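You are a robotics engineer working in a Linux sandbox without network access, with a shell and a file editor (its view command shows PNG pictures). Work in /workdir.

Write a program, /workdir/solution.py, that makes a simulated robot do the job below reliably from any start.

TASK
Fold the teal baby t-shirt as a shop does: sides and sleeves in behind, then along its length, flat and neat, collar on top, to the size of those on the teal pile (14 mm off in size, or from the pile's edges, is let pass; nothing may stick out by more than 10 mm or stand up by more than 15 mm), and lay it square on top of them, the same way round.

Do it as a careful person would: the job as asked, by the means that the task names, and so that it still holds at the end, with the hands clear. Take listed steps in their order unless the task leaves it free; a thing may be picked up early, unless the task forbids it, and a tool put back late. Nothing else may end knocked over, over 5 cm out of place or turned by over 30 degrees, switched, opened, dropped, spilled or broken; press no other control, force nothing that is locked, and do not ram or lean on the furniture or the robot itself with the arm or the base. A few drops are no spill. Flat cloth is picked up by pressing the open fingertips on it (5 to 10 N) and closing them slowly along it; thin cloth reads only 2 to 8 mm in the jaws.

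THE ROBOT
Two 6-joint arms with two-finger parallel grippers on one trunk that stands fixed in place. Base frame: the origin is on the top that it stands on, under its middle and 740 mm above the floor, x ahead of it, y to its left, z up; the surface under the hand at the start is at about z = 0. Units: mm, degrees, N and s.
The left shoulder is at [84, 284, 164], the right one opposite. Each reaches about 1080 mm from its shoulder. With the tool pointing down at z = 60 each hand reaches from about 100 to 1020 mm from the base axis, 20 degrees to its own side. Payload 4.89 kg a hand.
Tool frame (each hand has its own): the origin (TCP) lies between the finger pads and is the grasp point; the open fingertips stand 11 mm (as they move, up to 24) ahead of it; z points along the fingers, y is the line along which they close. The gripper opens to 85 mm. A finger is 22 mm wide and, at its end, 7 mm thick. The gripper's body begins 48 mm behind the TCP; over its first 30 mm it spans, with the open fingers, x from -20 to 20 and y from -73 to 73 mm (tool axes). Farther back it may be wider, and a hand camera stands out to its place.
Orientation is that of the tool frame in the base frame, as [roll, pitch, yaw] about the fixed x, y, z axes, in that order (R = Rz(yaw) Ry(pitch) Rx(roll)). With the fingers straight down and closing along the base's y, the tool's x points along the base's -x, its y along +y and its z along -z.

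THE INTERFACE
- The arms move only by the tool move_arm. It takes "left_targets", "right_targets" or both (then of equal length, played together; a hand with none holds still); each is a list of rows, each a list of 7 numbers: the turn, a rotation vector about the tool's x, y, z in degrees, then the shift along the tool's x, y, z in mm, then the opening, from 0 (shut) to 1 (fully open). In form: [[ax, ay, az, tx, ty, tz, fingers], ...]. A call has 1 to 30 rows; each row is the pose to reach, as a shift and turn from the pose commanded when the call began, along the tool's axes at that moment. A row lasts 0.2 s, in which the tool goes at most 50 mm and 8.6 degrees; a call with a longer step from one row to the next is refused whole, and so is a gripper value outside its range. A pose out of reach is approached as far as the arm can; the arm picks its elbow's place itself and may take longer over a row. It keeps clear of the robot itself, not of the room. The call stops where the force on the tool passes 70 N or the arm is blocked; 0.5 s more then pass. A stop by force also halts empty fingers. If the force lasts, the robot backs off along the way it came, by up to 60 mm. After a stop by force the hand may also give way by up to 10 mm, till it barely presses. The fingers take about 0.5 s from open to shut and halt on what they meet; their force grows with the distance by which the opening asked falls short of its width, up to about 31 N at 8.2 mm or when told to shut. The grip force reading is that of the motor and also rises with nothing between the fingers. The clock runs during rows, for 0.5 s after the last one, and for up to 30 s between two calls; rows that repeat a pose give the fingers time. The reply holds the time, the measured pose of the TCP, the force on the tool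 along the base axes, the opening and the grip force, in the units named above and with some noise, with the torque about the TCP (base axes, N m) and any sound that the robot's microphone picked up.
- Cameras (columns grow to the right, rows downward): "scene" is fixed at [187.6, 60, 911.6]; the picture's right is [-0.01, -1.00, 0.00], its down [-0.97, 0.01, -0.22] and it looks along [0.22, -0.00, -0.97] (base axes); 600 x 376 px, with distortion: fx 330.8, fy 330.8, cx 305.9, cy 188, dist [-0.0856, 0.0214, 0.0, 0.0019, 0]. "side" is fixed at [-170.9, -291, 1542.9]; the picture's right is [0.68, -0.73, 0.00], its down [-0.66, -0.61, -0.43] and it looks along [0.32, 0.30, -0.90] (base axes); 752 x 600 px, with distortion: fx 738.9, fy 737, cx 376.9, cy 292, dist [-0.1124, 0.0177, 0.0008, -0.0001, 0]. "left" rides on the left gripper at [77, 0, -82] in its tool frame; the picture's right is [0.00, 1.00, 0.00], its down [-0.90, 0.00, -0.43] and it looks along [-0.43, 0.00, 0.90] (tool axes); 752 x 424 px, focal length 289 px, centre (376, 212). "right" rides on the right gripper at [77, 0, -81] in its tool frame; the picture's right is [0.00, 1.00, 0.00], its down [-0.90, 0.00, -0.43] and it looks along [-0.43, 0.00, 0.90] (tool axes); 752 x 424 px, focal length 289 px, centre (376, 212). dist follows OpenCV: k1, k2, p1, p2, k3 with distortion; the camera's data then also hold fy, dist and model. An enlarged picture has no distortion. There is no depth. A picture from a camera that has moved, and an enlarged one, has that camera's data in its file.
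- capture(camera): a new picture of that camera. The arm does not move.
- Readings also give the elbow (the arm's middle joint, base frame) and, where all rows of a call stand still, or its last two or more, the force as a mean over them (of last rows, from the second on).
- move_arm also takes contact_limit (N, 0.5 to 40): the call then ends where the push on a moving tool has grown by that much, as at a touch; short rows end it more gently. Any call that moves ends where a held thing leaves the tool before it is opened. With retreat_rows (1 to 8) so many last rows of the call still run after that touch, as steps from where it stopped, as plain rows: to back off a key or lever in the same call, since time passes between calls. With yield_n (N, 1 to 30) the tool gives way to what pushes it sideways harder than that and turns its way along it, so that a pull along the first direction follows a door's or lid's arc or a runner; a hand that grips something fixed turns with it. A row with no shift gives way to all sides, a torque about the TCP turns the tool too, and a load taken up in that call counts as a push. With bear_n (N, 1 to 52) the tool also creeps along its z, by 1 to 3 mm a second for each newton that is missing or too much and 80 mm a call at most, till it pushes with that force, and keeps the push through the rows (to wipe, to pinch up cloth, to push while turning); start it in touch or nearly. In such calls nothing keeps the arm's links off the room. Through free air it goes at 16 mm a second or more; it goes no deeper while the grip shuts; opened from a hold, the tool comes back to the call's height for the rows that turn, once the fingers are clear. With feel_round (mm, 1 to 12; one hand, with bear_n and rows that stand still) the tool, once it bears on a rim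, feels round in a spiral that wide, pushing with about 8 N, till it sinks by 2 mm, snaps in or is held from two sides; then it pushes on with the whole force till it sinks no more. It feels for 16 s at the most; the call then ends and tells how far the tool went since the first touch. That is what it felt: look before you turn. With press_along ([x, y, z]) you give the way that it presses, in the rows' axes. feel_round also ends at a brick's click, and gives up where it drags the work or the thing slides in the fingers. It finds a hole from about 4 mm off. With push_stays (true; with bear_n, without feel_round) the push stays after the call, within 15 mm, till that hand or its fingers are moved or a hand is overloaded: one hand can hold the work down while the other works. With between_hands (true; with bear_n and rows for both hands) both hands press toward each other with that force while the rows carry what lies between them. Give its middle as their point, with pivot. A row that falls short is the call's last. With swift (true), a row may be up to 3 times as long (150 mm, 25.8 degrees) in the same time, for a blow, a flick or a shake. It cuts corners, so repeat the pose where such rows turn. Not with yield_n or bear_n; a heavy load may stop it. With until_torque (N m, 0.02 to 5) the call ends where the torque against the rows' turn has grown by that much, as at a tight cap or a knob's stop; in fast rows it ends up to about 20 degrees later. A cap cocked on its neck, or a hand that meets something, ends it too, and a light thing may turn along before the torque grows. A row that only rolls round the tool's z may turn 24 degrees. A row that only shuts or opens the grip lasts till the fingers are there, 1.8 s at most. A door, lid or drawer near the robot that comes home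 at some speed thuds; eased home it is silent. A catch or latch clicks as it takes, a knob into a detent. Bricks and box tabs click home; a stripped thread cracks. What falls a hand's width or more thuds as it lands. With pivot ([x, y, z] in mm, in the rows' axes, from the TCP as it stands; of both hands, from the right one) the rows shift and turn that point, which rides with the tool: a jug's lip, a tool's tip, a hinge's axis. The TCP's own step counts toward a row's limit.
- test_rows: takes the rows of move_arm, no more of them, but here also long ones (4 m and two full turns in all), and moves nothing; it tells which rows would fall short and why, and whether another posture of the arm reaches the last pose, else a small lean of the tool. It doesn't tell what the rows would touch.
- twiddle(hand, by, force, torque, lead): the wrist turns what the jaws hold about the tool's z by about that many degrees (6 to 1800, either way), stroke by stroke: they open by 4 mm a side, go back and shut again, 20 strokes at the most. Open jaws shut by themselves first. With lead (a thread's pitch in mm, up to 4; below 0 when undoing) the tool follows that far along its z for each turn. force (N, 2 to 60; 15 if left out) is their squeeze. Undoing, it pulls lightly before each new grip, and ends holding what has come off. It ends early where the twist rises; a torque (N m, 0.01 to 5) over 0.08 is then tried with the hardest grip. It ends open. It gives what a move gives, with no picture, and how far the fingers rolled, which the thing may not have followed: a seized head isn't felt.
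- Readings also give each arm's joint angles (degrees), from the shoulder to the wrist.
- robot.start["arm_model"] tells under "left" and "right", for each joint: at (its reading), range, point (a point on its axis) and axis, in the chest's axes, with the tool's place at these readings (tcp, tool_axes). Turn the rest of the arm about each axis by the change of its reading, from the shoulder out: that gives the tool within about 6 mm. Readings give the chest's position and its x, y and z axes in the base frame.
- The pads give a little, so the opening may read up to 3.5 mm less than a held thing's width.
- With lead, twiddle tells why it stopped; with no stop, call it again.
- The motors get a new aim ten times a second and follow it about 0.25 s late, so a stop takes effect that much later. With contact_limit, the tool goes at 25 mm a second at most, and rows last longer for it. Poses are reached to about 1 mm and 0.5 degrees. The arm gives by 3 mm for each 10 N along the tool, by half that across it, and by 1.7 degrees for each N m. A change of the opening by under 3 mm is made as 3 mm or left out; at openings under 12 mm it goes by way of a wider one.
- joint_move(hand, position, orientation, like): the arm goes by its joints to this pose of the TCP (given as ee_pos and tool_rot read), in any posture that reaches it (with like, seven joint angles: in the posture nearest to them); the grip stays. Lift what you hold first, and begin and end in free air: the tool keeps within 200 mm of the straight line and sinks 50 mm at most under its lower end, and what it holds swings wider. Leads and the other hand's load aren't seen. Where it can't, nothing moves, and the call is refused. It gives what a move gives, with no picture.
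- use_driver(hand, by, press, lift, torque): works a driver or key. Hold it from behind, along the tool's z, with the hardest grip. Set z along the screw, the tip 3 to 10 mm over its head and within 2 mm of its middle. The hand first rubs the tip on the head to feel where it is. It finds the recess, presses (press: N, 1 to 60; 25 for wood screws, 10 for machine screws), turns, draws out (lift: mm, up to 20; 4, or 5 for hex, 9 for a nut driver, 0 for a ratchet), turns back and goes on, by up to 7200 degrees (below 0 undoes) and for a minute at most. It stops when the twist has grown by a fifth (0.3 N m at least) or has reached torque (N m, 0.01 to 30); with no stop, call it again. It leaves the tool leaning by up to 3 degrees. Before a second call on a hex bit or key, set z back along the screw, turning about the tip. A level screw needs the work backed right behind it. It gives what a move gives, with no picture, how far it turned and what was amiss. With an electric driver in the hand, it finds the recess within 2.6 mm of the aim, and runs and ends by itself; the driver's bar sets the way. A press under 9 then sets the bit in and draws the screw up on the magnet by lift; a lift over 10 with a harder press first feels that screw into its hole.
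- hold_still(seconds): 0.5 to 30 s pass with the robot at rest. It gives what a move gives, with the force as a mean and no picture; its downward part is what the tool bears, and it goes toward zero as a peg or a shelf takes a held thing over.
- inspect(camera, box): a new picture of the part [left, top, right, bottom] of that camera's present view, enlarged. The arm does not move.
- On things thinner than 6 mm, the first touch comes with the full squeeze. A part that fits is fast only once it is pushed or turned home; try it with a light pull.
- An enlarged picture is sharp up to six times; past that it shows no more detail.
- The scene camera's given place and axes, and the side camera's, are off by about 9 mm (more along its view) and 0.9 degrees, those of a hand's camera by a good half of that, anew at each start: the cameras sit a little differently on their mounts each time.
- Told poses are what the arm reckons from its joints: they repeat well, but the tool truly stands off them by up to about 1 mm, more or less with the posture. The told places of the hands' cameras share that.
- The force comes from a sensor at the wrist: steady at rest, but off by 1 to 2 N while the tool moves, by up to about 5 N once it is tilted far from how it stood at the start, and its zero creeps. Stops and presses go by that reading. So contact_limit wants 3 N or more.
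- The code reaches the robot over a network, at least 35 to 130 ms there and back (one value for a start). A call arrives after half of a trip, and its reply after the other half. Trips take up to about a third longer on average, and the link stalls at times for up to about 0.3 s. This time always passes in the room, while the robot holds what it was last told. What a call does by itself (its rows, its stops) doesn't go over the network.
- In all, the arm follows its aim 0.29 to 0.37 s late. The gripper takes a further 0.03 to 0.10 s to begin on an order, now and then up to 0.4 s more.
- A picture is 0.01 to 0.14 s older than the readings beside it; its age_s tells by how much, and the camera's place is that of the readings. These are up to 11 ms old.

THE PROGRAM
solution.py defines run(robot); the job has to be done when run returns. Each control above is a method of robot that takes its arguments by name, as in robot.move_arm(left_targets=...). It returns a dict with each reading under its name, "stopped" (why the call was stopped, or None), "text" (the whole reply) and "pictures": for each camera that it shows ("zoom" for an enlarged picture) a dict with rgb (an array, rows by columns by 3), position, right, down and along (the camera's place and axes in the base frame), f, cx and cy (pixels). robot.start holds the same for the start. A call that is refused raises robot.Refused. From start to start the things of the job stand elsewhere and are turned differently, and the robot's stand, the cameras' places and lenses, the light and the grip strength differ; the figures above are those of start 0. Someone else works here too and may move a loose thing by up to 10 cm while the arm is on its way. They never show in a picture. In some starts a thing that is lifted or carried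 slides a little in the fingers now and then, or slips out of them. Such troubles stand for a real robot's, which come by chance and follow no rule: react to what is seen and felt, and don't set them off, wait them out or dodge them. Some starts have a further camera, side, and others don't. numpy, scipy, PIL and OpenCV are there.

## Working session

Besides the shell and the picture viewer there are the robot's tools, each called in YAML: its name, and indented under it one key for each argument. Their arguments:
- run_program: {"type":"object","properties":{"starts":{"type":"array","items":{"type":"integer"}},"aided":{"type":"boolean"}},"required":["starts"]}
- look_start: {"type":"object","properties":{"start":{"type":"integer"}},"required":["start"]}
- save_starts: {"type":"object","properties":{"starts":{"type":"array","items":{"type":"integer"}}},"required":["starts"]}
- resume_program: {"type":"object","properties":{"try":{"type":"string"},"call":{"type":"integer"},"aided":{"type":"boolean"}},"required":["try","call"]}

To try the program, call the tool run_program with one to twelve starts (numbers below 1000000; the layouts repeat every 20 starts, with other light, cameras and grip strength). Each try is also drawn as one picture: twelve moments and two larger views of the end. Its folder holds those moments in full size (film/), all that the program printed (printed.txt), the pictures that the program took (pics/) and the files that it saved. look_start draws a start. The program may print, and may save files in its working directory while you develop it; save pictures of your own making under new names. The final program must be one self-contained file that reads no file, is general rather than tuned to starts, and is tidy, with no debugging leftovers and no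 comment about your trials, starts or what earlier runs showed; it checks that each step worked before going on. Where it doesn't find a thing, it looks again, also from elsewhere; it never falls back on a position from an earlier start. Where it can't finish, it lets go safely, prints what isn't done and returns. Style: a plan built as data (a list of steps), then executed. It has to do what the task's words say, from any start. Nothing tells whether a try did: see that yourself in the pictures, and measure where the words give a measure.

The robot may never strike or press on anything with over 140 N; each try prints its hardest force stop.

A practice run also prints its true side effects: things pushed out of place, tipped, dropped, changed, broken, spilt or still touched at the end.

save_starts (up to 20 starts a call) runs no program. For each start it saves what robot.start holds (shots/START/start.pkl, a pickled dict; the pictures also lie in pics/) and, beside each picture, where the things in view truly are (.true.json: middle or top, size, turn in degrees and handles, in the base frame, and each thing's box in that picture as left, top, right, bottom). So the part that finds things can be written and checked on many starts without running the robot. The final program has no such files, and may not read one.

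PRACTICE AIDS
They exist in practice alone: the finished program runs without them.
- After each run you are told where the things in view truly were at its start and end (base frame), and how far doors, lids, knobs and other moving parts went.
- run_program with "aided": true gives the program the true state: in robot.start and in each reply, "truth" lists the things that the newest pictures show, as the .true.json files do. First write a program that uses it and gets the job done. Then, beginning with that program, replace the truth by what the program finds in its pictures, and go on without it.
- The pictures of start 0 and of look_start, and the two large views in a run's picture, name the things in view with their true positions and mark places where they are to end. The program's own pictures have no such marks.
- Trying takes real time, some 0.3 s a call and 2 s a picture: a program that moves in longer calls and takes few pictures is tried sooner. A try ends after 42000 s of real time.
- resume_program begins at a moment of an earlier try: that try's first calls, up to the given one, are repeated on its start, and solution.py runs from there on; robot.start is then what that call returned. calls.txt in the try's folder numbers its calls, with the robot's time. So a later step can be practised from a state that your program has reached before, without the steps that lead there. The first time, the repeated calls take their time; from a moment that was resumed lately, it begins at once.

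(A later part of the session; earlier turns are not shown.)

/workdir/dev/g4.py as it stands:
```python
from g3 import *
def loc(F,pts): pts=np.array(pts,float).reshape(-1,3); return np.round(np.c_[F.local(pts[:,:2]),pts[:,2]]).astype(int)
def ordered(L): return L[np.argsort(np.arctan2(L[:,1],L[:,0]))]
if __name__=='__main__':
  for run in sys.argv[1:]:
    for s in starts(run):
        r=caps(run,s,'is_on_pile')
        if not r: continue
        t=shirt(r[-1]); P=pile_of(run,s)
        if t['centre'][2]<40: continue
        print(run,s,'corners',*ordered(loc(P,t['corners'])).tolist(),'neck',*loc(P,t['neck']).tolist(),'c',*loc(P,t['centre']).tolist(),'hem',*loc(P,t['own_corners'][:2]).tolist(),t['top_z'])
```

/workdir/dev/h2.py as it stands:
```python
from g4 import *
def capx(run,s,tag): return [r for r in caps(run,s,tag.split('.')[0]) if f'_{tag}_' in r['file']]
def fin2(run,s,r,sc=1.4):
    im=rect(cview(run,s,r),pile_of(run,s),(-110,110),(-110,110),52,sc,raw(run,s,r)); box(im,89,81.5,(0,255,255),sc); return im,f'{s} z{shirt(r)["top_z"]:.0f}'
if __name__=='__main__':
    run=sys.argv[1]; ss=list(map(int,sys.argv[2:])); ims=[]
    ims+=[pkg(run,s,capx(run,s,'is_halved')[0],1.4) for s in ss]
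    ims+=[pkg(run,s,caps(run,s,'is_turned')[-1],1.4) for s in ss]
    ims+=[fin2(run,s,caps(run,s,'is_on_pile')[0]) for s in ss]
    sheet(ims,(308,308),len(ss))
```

run_program:
  starts: [100,101,105,106,111,113,108,109,114,103,117,119]
  aided: true

```text
start 100: the program ran to its end; ended at 167 s after 88 calls; force stops 0; side effects: none; picture: runs/013_start100/film.png
truly, at the start (base frame, mm): teal baby t-shirt middle [295.0, 38.0, 2.0], its own corners (two of the hem, then the upper outer ends) [[103.0, -84.0, 2.0], [123.0, 185.0, 5.0], [397.0, 240.0, 3.0], [367.0, -177.0, 3.0]], the middle of its top edge [455.0, 26.0, 2.0], 100% lying open; folded teal baby t-shirt middle [273.0, -330.0, 30.0], turned -117.0 degrees; parcel tape middle [567.0, 460.0, 24.0], turned -86.0 degrees; folded teal baby t-shirt middle [271.0, -327.0, 10.0], turned -120.0 degrees
truly, at the end (base frame, mm): teal baby t-shirt middle [271.0, -323.0, 51.0], its own corners (two of the hem, then the upper outer ends) [[369.0, -335.0, 51.0], [337.0, -385.0, 51.0], [285.0, -297.0, 53.0], [276.0, -345.0, 47.0]], the middle of its top edge [337.0, -363.0, 46.0], 30% lying open; folded teal baby t-shirt middle [273.0, -330.0, 30.0], turned -117.0 degrees; folded teal baby t-shirt middle [271.0, -327.0, 10.0], turned -120.0 degrees; parcel tape middle [567.0, 460.0, 24.0], turned -86.0 degrees; parcel middle [562.0, -490.0, 50.0], turned -86.0 degrees
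The shirt lies folded on the pile.

start 101: the program ran to its end; ended at 163 s after 89 calls; force stops 0; side effects: none; picture: runs/013_start101/film.png
truly, at the start (base frame, mm): teal baby t-shirt middle [316.0, 100.0, 2.0], its own corners (two of the hem, then the upper outer ends) [[206.0, -97.0, 2.0], [95.0, 148.0, 5.0], [310.0, 327.0, 3.0], [482.0, -54.0, 3.0]], the middle of its top edge [463.0, 166.0, 2.0], 100% lying open; twine ball middle [548.0, -24.0, 597.0], turned -87.0 degrees; twine ball middle [550.0, -122.0, 597.0], turned -95.0 degrees; ribbon spool middle [561.0, 86.0, 573.0], turned -83.0 degrees; twine ball middle [548.0, -214.0, 597.0], turned -92.0 degrees; parcel tape middle [567.0, 460.0, 24.0], turned -86.0 degrees; ribbon spool middle [564.0, 213.0, 573.0], turned -100.0 degrees; ribbon spool middle [563.0, 332.0, 573.0], turned -80.0 degrees; folded teal baby t-shirt middle [297.0, -384.0, 30.0], turned -71.0 degrees
truly, at the end (base frame, mm): teal baby t-shirt middle [290.0, -386.0, 51.0], its own corners (two of the hem, then the upper outer ends) [[363.0, -324.0, 50.0], [381.0, -386.0, 51.0], [275.0, -336.0, 59.0], [327.0, -413.0, 49.0]], the middle of its top edge [367.0, -362.0, 47.0], 28% lying open; folded teal baby t-shirt middle [297.0, -384.0, 30.0], turned -71.0 degrees; folded teal baby t-shirt middle [293.0, -377.0, 10.0], turned -74.0 degrees; parcel tape middle [567.0, 460.0, 24.0], turned -86.0 degrees; parcel middle [562.0, -490.0, 50.0], turned -86.0 degrees; ribbon spool middle [563.0, 332.0, 573.0], turned -80.0 degrees; ribbon spool middle [564.0, 213.0, 573.0], turned -100.0 degrees
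The shirt lies folded on the pile.

start 105: the program ran to its end; ended at 161 s after 88 calls; force stops 0; side effects: none; picture: runs/013_start105/film.png
truly, at the start (base frame, mm): teal baby t-shirt middle [342.0, 92.0, 2.0], its own corners (two of the hem, then the upper outer ends) [[200.0, -84.0, 2.0], [133.0, 177.0, 5.0], [376.0, 316.0, 3.0], [479.0, -89.0, 3.0]], the middle of its top edge [498.0, 132.0, 2.0], 100% lying open; parcel tape middle [567.0, 460.0, 24.0], turned -86.0 degrees; twine ball middle [548.0, -24.0, 597.0], turned -87.0 degrees; ribbon spool middle [561.0, 86.0, 573.0], turned -83.0 degrees; folded teal baby t-shirt middle [252.0, -332.0, 30.0], turned -81.0 degrees; folded teal baby t-shirt middle [250.0, -325.0, 10.0], turned -84.0 degrees
truly, at the end (base frame, mm): teal baby t-shirt middle [252.0, -330.0, 51.0], its own corners (two of the hem, then the upper outer ends) [[339.0, -280.0, 49.0], [349.0, -342.0, 48.0], [236.0, -296.0, 55.0], [265.0, -354.0, 48.0]], the middle of its top edge [327.0, -316.0, 46.0], 29% lying open; folded teal baby t-shirt middle [252.0, -332.0, 30.0], turned -81.0 degrees; folded teal baby t-shirt middle [250.0, -325.0, 10.0], turned -84.0 degrees; parcel tape middle [567.0, 460.0, 24.0], turned -86.0 degrees; parcel middle [562.0, -490.0, 50.0], turned -86.0 degrees
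The shirt lies folded on the pile.

start 106: the program ran to its end; ended at 168 s after 88 calls; force stops 0; side effects: none; picture: runs/013_start106/film.png
truly, at the start (base frame, mm): teal baby t-shirt middle [342.0, 63.0, 2.0], its own corners (two of the hem, then the upper outer ends) [[164.0, -78.0, 2.0], [155.0, 191.0, 5.0], [422.0, 275.0, 3.0], [436.0, -143.0, 3.0]], the middle of its top edge [502.0, 68.0, 2.0], 100% lying open; parcel tape middle [567.0, 460.0, 24.0], turned -86.0 degrees; ribbon spool middle [564.0, 213.0, 573.0], turned -100.0 degrees; twine ball middle [550.0, -122.0, 597.0], turned -95.0 degrees; twine ball middle [548.0, -24.0, 597.0], turned -87.0 degrees; twine ball middle [548.0, -214.0, 597.0], turned -92.0 degrees; ribbon spool middle [561.0, 86.0, 573.0], turned -83.0 degrees; folded teal baby t-shirt middle [265.0, -357.0, 30.0], turned -87.0 degrees; folded teal baby t-shirt middle [262.0, -354.0, 10.0], turned -90.0 degrees
truly, at the end (base frame, mm): teal baby t-shirt middle [277.0, -356.0, 51.0], its own corners (two of the hem, then the upper outer ends) [[368.0, -311.0, 36.0], [369.0, -381.0, 37.0], [267.0, -325.0, 56.0], [292.0, -371.0, 49.0]], the middle of its top edge [342.0, -349.0, 46.0], 28% lying open; folded teal baby t-shirt middle [264.0, -358.0, 30.0], turned -87.0 degrees; folded teal baby t-shirt middle [262.0, -354.0, 10.0], turned -90.0 degrees; parcel tape middle [567.0, 460.0, 24.0], turned -86.0 degrees; parcel middle [562.0, -490.0, 50.0], turned -86.0 degrees; ribbon spool middle [564.0, 213.0, 573.0], turned -100.0 degrees
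The shirt lies folded on the pile.

start 111: the program ran to its end; ended at 160 s after 87 calls; force stops 0; side effects: none; picture: runs/013_start111/film.png
truly, at the start (base frame, mm): teal baby t-shirt middle [372.0, 94.0, 2.0], its own corners (two of the hem, then the upper outer ends) [[167.0, -3.0, 2.0], [219.0, 261.0, 5.0], [498.0, 282.0, 3.0], [417.0, -128.0, 3.0]], the middle of its top edge [529.0, 63.0, 2.0], 100% lying open; parcel tape middle [567.0, 460.0, 24.0], turned -86.0 degrees; folded teal baby t-shirt middle [189.0, -210.0, 30.0], turned -101.0 degrees; folded teal baby t-shirt middle [185.0, -214.0, 10.0], turned -103.0 degrees
truly, at the end (base frame, mm): teal baby t-shirt middle [183.0, -207.0, 51.0], its own corners (two of the hem, then the upper outer ends) [[280.0, -192.0, 50.0], [268.0, -251.0, 52.0], [194.0, -163.0, 60.0], [199.0, -245.0, 49.0]], the middle of its top edge [258.0, -218.0, 46.0], 28% lying open; folded teal baby t-shirt middle [189.0, -210.0, 30.0], turned -101.0 degrees; folded teal baby t-shirt middle [185.0, -214.0, 10.0], turned -103.0 degrees; parcel tape middle [567.0, 460.0, 24.0], turned -86.0 degrees
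The shirt lies folded on the pile.

start 113: the program ran to its end; ended at 162 s after 88 calls; force stops 0; side effects: none; picture: runs/013_start113/film.png
truly, at the start (base frame, mm): teal baby t-shirt middle [342.0, 100.0, 2.0], its own corners (two of the hem, then the upper outer ends) [[166.0, -42.0, 2.0], [154.0, 226.0, 5.0], [420.0, 313.0, 3.0], [438.0, -105.0, 3.0]], the middle of its top edge [502.0, 107.0, 2.0], 100% lying open; parcel tape middle [617.0, 460.0, 24.0], turned -86.0 degrees; folded teal baby t-shirt middle [241.0, -269.0, 30.0], turned -101.0 degrees; folded teal baby t-shirt middle [238.0, -273.0, 10.0], turned -104.0 degrees
truly, at the end (base frame, mm): teal baby t-shirt middle [236.0, -267.0, 51.0], its own corners (two of the hem, then the upper outer ends) [[334.0, -250.0, 51.0], [318.0, -311.0, 51.0], [229.0, -234.0, 55.0], [245.0, -303.0, 49.0]], the middle of its top edge [313.0, -283.0, 46.0], 29% lying open; folded teal baby t-shirt middle [241.0, -269.0, 30.0], turned -101.0 degrees; folded teal baby t-shirt middle [238.0, -273.0, 10.0], turned -104.0 degrees; parcel tape middle [617.0, 460.0, 24.0], turned -86.0 degrees
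The shirt lies folded on the pile.

start 108: the program ran to its end; ended at 167 s after 89 calls; force stops 0; side effects: none; picture: runs/013_start108/film.png
truly, at the start (base frame, mm): teal baby t-shirt middle [330.0, 85.0, 2.0], its own corners (two of the hem, then the upper outer ends) [[181.0, -87.0, 2.0], [122.0, 176.0, 5.0], [369.0, 308.0, 3.0], [461.0, -100.0, 3.0]], the middle of its top edge [486.0, 120.0, 2.0], 100% lying open; parcel tape middle [567.0, 510.0, 24.0], turned -86.0 degrees; folded teal baby t-shirt middle [274.0, -328.0, 30.0], turned -81.0 degrees; folded teal baby t-shirt middle [271.0, -320.0, 10.0], turned -84.0 degrees
truly, at the end (base frame, mm): teal baby t-shirt middle [266.0, -328.0, 51.0], its own corners (two of the hem, then the upper outer ends) [[343.0, -279.0, 50.0], [352.0, -346.0, 51.0], [269.0, -291.0, 54.0], [294.0, -348.0, 50.0]], the middle of its top edge [348.0, -314.0, 48.0], 29% lying open; folded teal baby t-shirt middle [273.0, -328.0, 30.0], turned -81.0 degrees; folded teal baby t-shirt middle [271.0, -320.0, 10.0], turned -84.0 degrees; parcel middle [562.0, -440.0, 50.0], turned -86.0 degrees; parcel tape middle [567.0, 510.0, 24.0], turned -86.0 degrees
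The shirt lies folded on the pile.

start 109: the program ran to its end; ended at 161 s after 88 calls; force stops 0; side effects: none; picture: runs/013_start109/film.png
truly, at the start (base frame, mm): teal baby t-shirt middle [353.0, 48.0, 2.0], its own corners (two of the hem, then the upper outer ends) [[172.0, -89.0, 2.0], [169.0, 180.0, 5.0], [438.0, 258.0, 3.0], [443.0, -160.0, 3.0]], the middle of its top edge [513.0, 50.0, 2.0], 100% lying open; ribbon spool middle [564.0, 213.0, 573.0], turned -100.0 degrees; parcel tape middle [567.0, 460.0, 24.0], turned -86.0 degrees; folded teal baby t-shirt middle [413.0, -284.0, 30.0], turned -64.0 degrees; folded teal baby t-shirt middle [408.0, -277.0, 10.0], turned -67.0 degrees
truly, at the end (base frame, mm): teal baby t-shirt middle [405.0, -288.0, 51.0], its own corners (two of the hem, then the upper outer ends) [[473.0, -215.0, 50.0], [499.0, -274.0, 51.0], [379.0, -249.0, 56.0], [438.0, -306.0, 48.0]], the middle of its top edge [473.0, -252.0, 46.0], 29% lying open; folded teal baby t-shirt middle [413.0, -284.0, 30.0], turned -64.0 degrees; folded teal baby t-shirt middle [408.0, -277.0, 10.0], turned -67.0 degrees; parcel middle [562.0, -490.0, 50.0], turned -86.0 degrees; parcel tape middle [567.0, 460.0, 24.0], turned -86.0 degrees; ribbon spool middle [564.0, 213.0, 573.0], turned -100.0 degrees
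The shirt lies folded on the pile.

start 114: the program ran to its end; ended at 162 s after 88 calls; force stops 0; side effects: none; picture: runs/013_start114/film.png
truly, at the start (base frame, mm): teal baby t-shirt middle [377.0, 142.0, 2.0], its own corners (two of the hem, then the upper outer ends) [[248.0, -44.0, 2.0], [162.0, 211.0, 5.0], [394.0, 368.0, 3.0], [528.0, -28.0, 3.0]], the middle of its top edge [530.0, 194.0, 2.0], 100% lying open; parcel tape middle [617.0, 510.0, 24.0], turned -86.0 degrees; folded teal baby t-shirt middle [363.0, -311.0, 30.0], turned -127.0 degrees; ribbon spool middle [613.0, 382.0, 573.0], turned -80.0 degrees; ribbon spool middle [614.0, 263.0, 573.0], turned -100.0 degrees; folded teal baby t-shirt middle [361.0, -303.0, 10.0], turned -129.0 degrees; twine ball middle [601.0, -72.0, 597.0], turned -95.0 degrees; twine ball middle [598.0, 26.0, 597.0], turned -87.0 degrees; twine ball middle [598.0, -164.0, 597.0], turned -92.0 degrees; ribbon spool middle [611.0, 136.0, 573.0], turned -83.0 degrees
truly, at the end (base frame, mm): teal baby t-shirt middle [353.0, -303.0, 52.0], its own corners (two of the hem, then the upper outer ends) [[451.0, -337.0, 51.0], [410.0, -383.0, 53.0], [382.0, -276.0, 64.0], [336.0, -314.0, 47.0]], the middle of its top edge [409.0, -344.0, 46.0], 30% lying open; folded teal baby t-shirt middle [363.0, -312.0, 30.0], turned -127.0 degrees; folded teal baby t-shirt middle [361.0, -303.0, 10.0], turned -129.0 degrees; parcel middle [612.0, -440.0, 50.0], turned -86.0 degrees; parcel tape middle [617.0, 510.0, 24.0], turned -86.0 degrees
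The shirt lies folded on the pile.

start 103: the program ran to its end; ended at 166 s after 87 calls; force stops 0; side effects: none; picture: runs/013_start103/film.png
truly, at the start (base frame, mm): teal baby t-shirt middle [402.0, 82.0, 2.0], its own corners (two of the hem, then the upper outer ends) [[190.0, 4.0, 2.0], [266.0, 262.0, 5.0], [546.0, 257.0, 3.0], [427.0, -144.0, 3.0]], the middle of its top edge [557.0, 36.0, 2.0], 100% lying open; parcel tape middle [667.0, 460.0, 24.0], turned -86.0 degrees; ribbon spool middle [663.0, 332.0, 573.0], turned -80.0 degrees; folded teal baby t-shirt middle [366.0, -380.0, 30.0], turned -118.0 degrees; twine ball middle [650.0, -122.0, 597.0], turned -95.0 degrees; ribbon spool middle [664.0, 213.0, 573.0], turned -100.0 degrees; twine ball middle [648.0, -214.0, 597.0], turned -92.0 degrees; folded teal baby t-shirt middle [364.0, -377.0, 10.0], turned -120.0 degrees; twine ball middle [648.0, -24.0, 597.0], turned -87.0 degrees; ribbon spool middle [661.0, 86.0, 573.0], turned -83.0 degrees; parcel middle [662.0, -490.0, 50.0], turned -86.0 degrees
truly, at the end (base frame, mm): teal baby t-shirt middle [364.0, -377.0, 51.0], its own corners (two of the hem, then the upper outer ends) [[459.0, -392.0, 51.0], [428.0, -445.0, 51.0], [378.0, -341.0, 56.0], [374.0, -411.0, 50.0]], the middle of its top edge [434.0, -410.0, 46.0], 29% lying open; folded teal baby t-shirt middle [366.0, -380.0, 30.0], turned -118.0 degrees; folded teal baby t-shirt middle [364.0, -377.0, 10.0], turned -120.0 degrees; parcel middle [662.0, -490.0, 50.0], turned -86.0 degrees; parcel tape middle [667.0, 460.0, 24.0], turned -86.0 degrees
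The shirt lies folded on the pile.

start 117: the program ran to its end; ended at 155 s after 88 calls; force stops 0; side effects: none; picture: runs/013_start117/film.png
truly, at the start (base frame, mm): teal baby t-shirt middle [282.0, 28.0, 2.0], its own corners (two of the hem, then the upper outer ends) [[95.0, -100.0, 2.0], [104.0, 169.0, 5.0], [377.0, 234.0, 3.0], [362.0, -184.0, 3.0]], the middle of its top edge [442.0, 22.0, 2.0], 100% lying open; ribbon spool middle [563.0, 332.0, 573.0], turned -80.0 degrees; ribbon spool middle [564.0, 213.0, 573.0], turned -100.0 degrees; parcel tape middle [567.0, 460.0, 24.0], turned -86.0 degrees; twine ball middle [548.0, -24.0, 597.0], turned -87.0 degrees; twine ball middle [550.0, -122.0, 597.0], turned -95.0 degrees; ribbon spool middle [561.0, 86.0, 573.0], turned -83.0 degrees; twine ball middle [548.0, -214.0, 597.0], turned -92.0 degrees; folded teal baby t-shirt middle [320.0, -308.0, 30.0], turned -61.0 degrees; folded teal baby t-shirt middle [315.0, -304.0, 10.0], turned -64.0 degrees
truly, at the end (base frame, mm): teal baby t-shirt middle [317.0, -303.0, 51.0], its own corners (two of the hem, then the upper outer ends) [[381.0, -234.0, 50.0], [405.0, -290.0, 52.0], [298.0, -262.0, 56.0], [364.0, -322.0, 50.0]], the middle of its top edge [391.0, -275.0, 48.0], 28% lying open; folded teal baby t-shirt middle [320.0, -308.0, 30.0], turned -61.0 degrees; folded teal baby t-shirt middle [315.0, -304.0, 10.0], turned -64.0 degrees; parcel tape middle [567.0, 460.0, 24.0], turned -86.0 degrees; parcel middle [562.0, -490.0, 50.0], turned -86.0 degrees; ribbon spool middle [563.0, 332.0, 573.0], turned -80.0 degrees; ribbon spool middle [564.0, 213.0, 573.0], turned -100.0 degrees
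Stopped: the shirt has come to lie askew on the pile. Not done: lay it square on the pile; press its collar end flat; take the hands clear; have it match the pile in place and size.

start 119: the program ran to its end; ended at 161 s after 89 calls; force stops 0; side effects: none; picture: runs/013_start119/film.png
truly, at the start (base frame, mm): teal baby t-shirt middle [364.0, 76.0, 2.0], its own corners (two of the hem, then the upper outer ends) [[144.0, 25.0, 2.0], [251.0, 272.0, 5.0], [528.0, 233.0, 3.0], [362.0, -150.0, 3.0]], the middle of its top edge [512.0, 12.0, 2.0], 100% lying open; folded teal baby t-shirt middle [334.0, -258.0, 30.0], turned -91.0 degrees; folded teal baby t-shirt middle [331.0, -257.0, 10.0], turned -93.0 degrees; parcel tape middle [567.0, 460.0, 24.0], turned -86.0 degrees
truly, at the end (base frame, mm): teal baby t-shirt middle [329.0, -255.0, 51.0], its own corners (two of the hem, then the upper outer ends) [[423.0, -227.0, 51.0], [418.0, -284.0, 51.0], [332.0, -221.0, 57.0], [336.0, -252.0, 47.0]], the middle of its top edge [402.0, -254.0, 46.0], 28% lying open; folded teal baby t-shirt middle [334.0, -258.0, 30.0], turned -91.0 degrees; folded teal baby t-shirt middle [331.0, -257.0, 10.0], turned -93.0 degrees; parcel tape middle [567.0, 460.0, 24.0], turned -86.0 degrees; parcel middle [562.0, -490.0, 50.0], turned -86.0 degrees
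The shirt lies folded on the pile.
```

```bash
cd /workdir/dev; export OMP_NUM_THREADS=1; python h1.py 013; python h5.py 013; cat h1.py h4.py h5.py
```

```text
100 | 354x152 164x162 165x159 166x160 170x155 169x166 168x166
      side_is_i:26 side_is_i:28 is_halved:41 is_turned:41 is_presse:32 lay_on_pi:32 lay_on_pi:242 is_on_pil:70 is_presse:70
101 | 354x149 163x152 165x152 167x151 170x156 172x154 171x154
      side_is_i:20 side_is_i:28 is_halved:37 is_turned:32 is_presse:31 lay_on_pi:31 lay_on_pi:245 is_on_pil:73 is_presse:71
103 | 354x152 161x156 165x155 166x156 169x154 167x160 167x160
      side_is_i:21 side_is_i:27 is_halved:39 is_turned:39 is_presse:30 lay_on_pi:30 lay_on_pi:232 is_on_pil:72 is_presse:72
105 | 353x149 162x152 164x151 165x151 169x154 169x156 169x157
      side_is_i:18 side_is_i:27 is_halved:37 is_turned:37 is_presse:30 lay_on_pi:30 lay_on_pi:245 is_on_pil:70 is_presse:70
106 | 354x153 168x157 169x155 169x157 169x154 174x165 175x163
      side_is_i:24 side_is_i:29 is_halved:35 is_turned:33 is_presse:28 lay_on_pi:28 lay_on_pi:245 is_on_pil:74 is_presse:73
108 | 354x152 170x159 171x158 172x159 168x153 172x161 172x162
      side_is_i:22 side_is_i:25 is_halved:38 is_turned:38 is_presse:28 lay_on_pi:28 lay_on_pi:233 is_on_pil:71 is_presse:70
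109 | 353x149 164x152 166x152 166x152 170x155 170x156 170x156
      side_is_i:19 side_is_i:25 is_halved:37 is_turned:32 is_presse:30 lay_on_pi:30 lay_on_pi:244 is_on_pil:71 is_presse:70
111 | 354x150 163x151 164x150 164x151 171x155 174x155 173x155
      side_is_i:23 side_is_i:27 is_halved:35 is_turned:34 is_presse:31 lay_on_pi:31 lay_on_pi:237 is_on_pil:72 is_presse:72
113 | 354x151 164x154 166x153 168x153 169x156 171x157 170x158
      side_is_i:25 side_is_i:27 is_halved:36 is_turned:35 is_presse:30 lay_on_pi:30 lay_on_pi:242 is_on_pil:71 is_presse:71
114 | 353x149 167x154 168x152 171x154 170x156 176x158 175x158
      side_is_i:17 side_is_i:27 is_halved:36 is_turned:34 is_presse:32 lay_on_pi:32 lay_on_pi:235 is_on_pil:73 is_presse:73
117 | 355x148 164x151 168x151 168x152 171x156 172x155 172x155 172x155
      side_is_i:18 side_is_i:29 is_halved:36 is_turned:32 is_presse:29 lay_on_pi:29 lay_on_pi:248 is_on_pil:72 is_on_pil:72 is_on_pil:72
      !! let_go Trouble('the shirt has come to lie askew on the pile')
      !! let_go Trouble('the shirt has come to lie askew on the pile')
      !! let_go None
119 | 354x148 168x157 168x155 168x157 170x155 170x160 169x160
      side_is_i:24 side_is_i:29 is_halved:35 is_turned:32 is_presse:32 lay_on_pi:32 lay_on_pi:241 is_on_pil:71 is_presse:70
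013 100 [-2.0, 0.0, -5.0, -2.0, -6.0]
013 101 [-2.0, 0.0, -5.0, -5.0, -2.0]
013 103 [-2.0, -0.0, -1.0, -1.0, 3.0]
013 105 [-2.0, 0.0, -1.0, -2.0, 2.0]
013 106 [-2.0, 0.0, -2.0, 2.0, 2.0]
013 108 [-2.0, -0.0, -0.0, 0.0, -1.0]
013 109 [-1.0, -0.0, 1.0, 0.0, 2.0]
013 111 [-2.0, 0.0, 0.0, 3.0, 5.0]
013 113 [-2.0, 0.0, -3.0, -2.0, 0.0]
013 114 [-1.0, 0.0, -9.0, -0.0, 5.0]
013 117 [-2.0, 0.0, -4.0, -5.0, -5.0]
013 119 [-1.0, -0.0, -5.0, -3.0, 4.0]
[-1.9  0.1 -2.3 -1.2  1.5] [0.4 0.1 2.7 2.2 3.5]
from g4 import *
import re
run=sys.argv[1]
for s in starts(run):
    L=open(f'/workdir/runs/{run}_start{s}/log.txt').read()
    var=re.findall(r'variant.*',L); ms=re.findall(r'-> measure \(F\([^)]*,([-\d.]+)\), ([\d.]+), ([\d.]+)\)',L)
    zs=[f"{c[1].split('.')[0][:9]}:{shirt(c[3])['top_z']:.0f}" for c in calls(run,s) if c[0]=='capture' and 'take' not in c[1] and any(x['name'].startswith('teal') for x in c[3]['truth'])][10:]
    print(s,*var,'|',*[f'{float(b):.0f}x{float(c):.0f}' for a,b,c in ms]); print('     ',*zs); 
    for l in re.findall(r'!!.*',L)[:4]: print('     ',l[:140])
from h2 import *
def stagepics(run,ss,which,sc=1.15):
    ims=[]
    for s in ss:
        if which=='half': r=capx(run,s,'is_halved')[0]
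        elif which=='pat': r=caps(run,s,'is_pressed')[0]
        elif which=='pile': r=(caps(run,s,'is_on_pile') or [None])[0]
        else: r=[x for x in caps(run,s,'.is_halved')][-1]
        ims.append((np.zeros((10,10,3),np.uint8),str(s)) if r is None else pkg(run,s,r,sc) if which in('half','pat') else fin2(run,s,r,sc))
    return ims
if __name__=='__main__':
    run=sys.argv[1]; ss=list(map(int,sys.argv[3:])); ims=[]
    for w in sys.argv[2].split(','):
        ims+=stagepics(run,ss,w)
    sheet(ims,(253,253),6)
from h2 import *
def pf(run,s,r,floor):
    v=cview(run,s,r); t=shirt(r); F=S.read_print(v,floor+20,np.array(t['centre'][:2]),100)
    pc=F and S.measure(v.border(floor+14),S.Piece(F[0].moved(4),170,160))
    return pc and pc.frame
def shear(run,s):
    r=caps(run,s,'side_is_in')[-1]; T,_=truth(caps(run,s,'true_cam')[-1]); seen=cview(run,s,r).border(5)
    st=S.measure(seen,S.Piece(T.moved(177),355,152)); b=seen.seen_from(st.frame); t=shirt(r)
    mid=lambda u:np.mean([np.median(b.facing(90*sd).within((u-18,u+18),(sd*40,sd*110)).points[:,1]) for sd in (1,-1)])
    n0=st.frame.local(t['neck'][:2])[1]-mid(130); h0=st.frame.local(np.array(t['own_corners'])[:2,:2])[:,1].mean()-mid(-158)
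    out=[mid(130)-mid(-158),mid(0)]
    for rs,i,fl in ((capx(run,s,'is_halved'),0,0),(caps(run,s,'is_turned'),0,0),(caps(run,s,'is_on_pile'),0,40)):
        f=rs and pf(run,s,rs[i],fl)
        if not f: out.append(np.nan); continue
        t=shirt(rs[i]); out.append((f.local(t['neck'][:2])[1]+n0)-(f.local(np.array(t['own_corners'])[:2,:2])[:,1].mean()+h0))
    return out
if __name__=='__main__':
  for run in sys.argv[1:]:
    A=[]
    for s in starts(run):
        o=shear(run,s); A.append(o); print(run,'%3d'%s,np.round(o).tolist())
    print(np.nanmedian(A,0).round(1),np.nanstd(A,0).round(1))
```

```bash
cd /workdir/dev; export OMP_NUM_THREADS=1; python h4.py 013 pat,end 100 101 103 105 106 108 109 111 113 114 117 119; tail -25 ../runs/013_start117/log.txt | cut -c1-260
```

```text
[82 _let2.let_go] t=149.0 wall=3008 rows=3 stop=None
     l [330.6, 300.0, 217.5] [-179.8, 0.0, 134.8] F [0.1, 0.0, -0.5] w 84.7 q [-3.1, -31.5, 0.0, 131.3, 99.6, 89.8, -48.3]
     r [320.0, -251.4, 198.4] [179.7, -12.6, -90.0] F [0.2, -0.1, -0.5] w 85.2 q [17.2, -22.0, 0.0, 129.2, 103.1, 101.9, -72.3]
[83 is_on_pile.is_halved] t=150.3 wall=3012 rows=3 stop=None
     l [329.7, 299.9, 210.8] [179.8, -0.3, 135.4] F [0.3, -0.3, 0.3] w 84.7 q [-2.7, -31.3, 0.0, 132.2, 100.8, 90.3, -47.3]
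     r [318.7, -251.2, 193.4] [-179.8, -12.2, -90.1] F [0.1, 0.0, -0.1] w 84.7 q [17.1, -22.3, 0.0, 130.3, 104.5, 101.7, -72.4]
<84 is_on_pile.is_halved right> [{'centre': [317.0, -303.0, 51.0], 'top_z': 72.0, 'own_corners': [[381.0, -234.0, 50.0], [405.0, -290.0, 52.0], [298.0, -262.0, 56.0], [364.0, -322.0, 50.0]], 'lies_open': 0.28, 'neck': [391.0, -275.0, 48.0]}, {'centre': [320.0,
  -> read_print (F(317.9,-309.8,19.0), 35.9)
  -> measure (F(324.2,-301.3,25.6), 171.6, 155.4)
  !! let_go Trouble('the shirt has come to lie askew on the pile')
[85 _let2.let_go] t=151.8 wall=3018 rows=3 stop=None
     l [329.8, 299.9, 217.1] [179.8, -0.3, 135.3] F [-0.2, 0.2, -0.4] w 84.7 q [-2.7, -31.5, 0.0, 131.4, 99.8, 90.3, -47.3]
     r [318.7, -251.2, 200.1] [-179.8, -12.2, -90.2] F [0.3, -0.5, -0.2] w 85.2 q [17.1, -22.7, 0.0, 129.5, 103.4, 101.7, -72.4]
[86 is_on_pile.is_halved] t=153.1 wall=3021 rows=3 stop=None
     l [329.8, 299.9, 210.9] [179.9, 0.4, 134.8] F [0.1, 0.0, 0.1] w 84.7 q [-3.2, -31.8, 0.0, 132.5, 101.0, 89.7, -48.4]
     r [319.6, -251.1, 192.8] [-179.8, -12.7, -89.6] F [0.5, -0.5, 0.3] w 84.7 q [17.5, -21.9, 0.0, 130.2, 104.6, 102.1, -72.5]
<87 is_on_pile.is_halved right> [{'centre': [317.0, -303.0, 51.0], 'top_z': 72.0, 'own_corners': [[381.0, -234.0, 50.0], [405.0, -290.0, 52.0], [298.0, -262.0, 56.0], [364.0, -322.0, 50.0]], 'lies_open': 0.28, 'neck': [391.0, -275.0, 48.0]}, {'centre': [320.0,
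  -> read_print (F(317.8,-309.7,19.0), 35.9)
  -> measure (F(324.1,-301.3,25.6), 171.6, 155.2)
  -> carry_out the shirt has come to lie askew on the pile
  !! let_go None
[88 _let2.let_go] t=154.6 wall=3027 rows=3 stop=None
     l [330.1, 300.0, 216.8] [179.9, 0.4, 134.8] F [0.1, -0.2, 0.0] w 84.7 q [-3.2, -32.0, 0.0, 131.7, 100.1, 89.7, -48.4]
     r [319.8, -251.1, 199.1] [-179.8, -12.7, -89.6] F [0.7, 0.0, -0.6] w 85.2 q [17.5, -22.3, 0.0, 129.5, 103.6, 102.1, -72.5]
end {rig: Rig, fixed_cameras: (scene, side), overview: None, view: None, spot: [319.4, -308.59], floor: 39.8, shirt: F(171.6,44.4,4.4), sides_in: (1, -1), package: (F(320.9,-301.4,19.0), 167.5, 151.9), outline: (F(324.1,-301.3,25.6), 171.6, 155.2), print_to_mi
```

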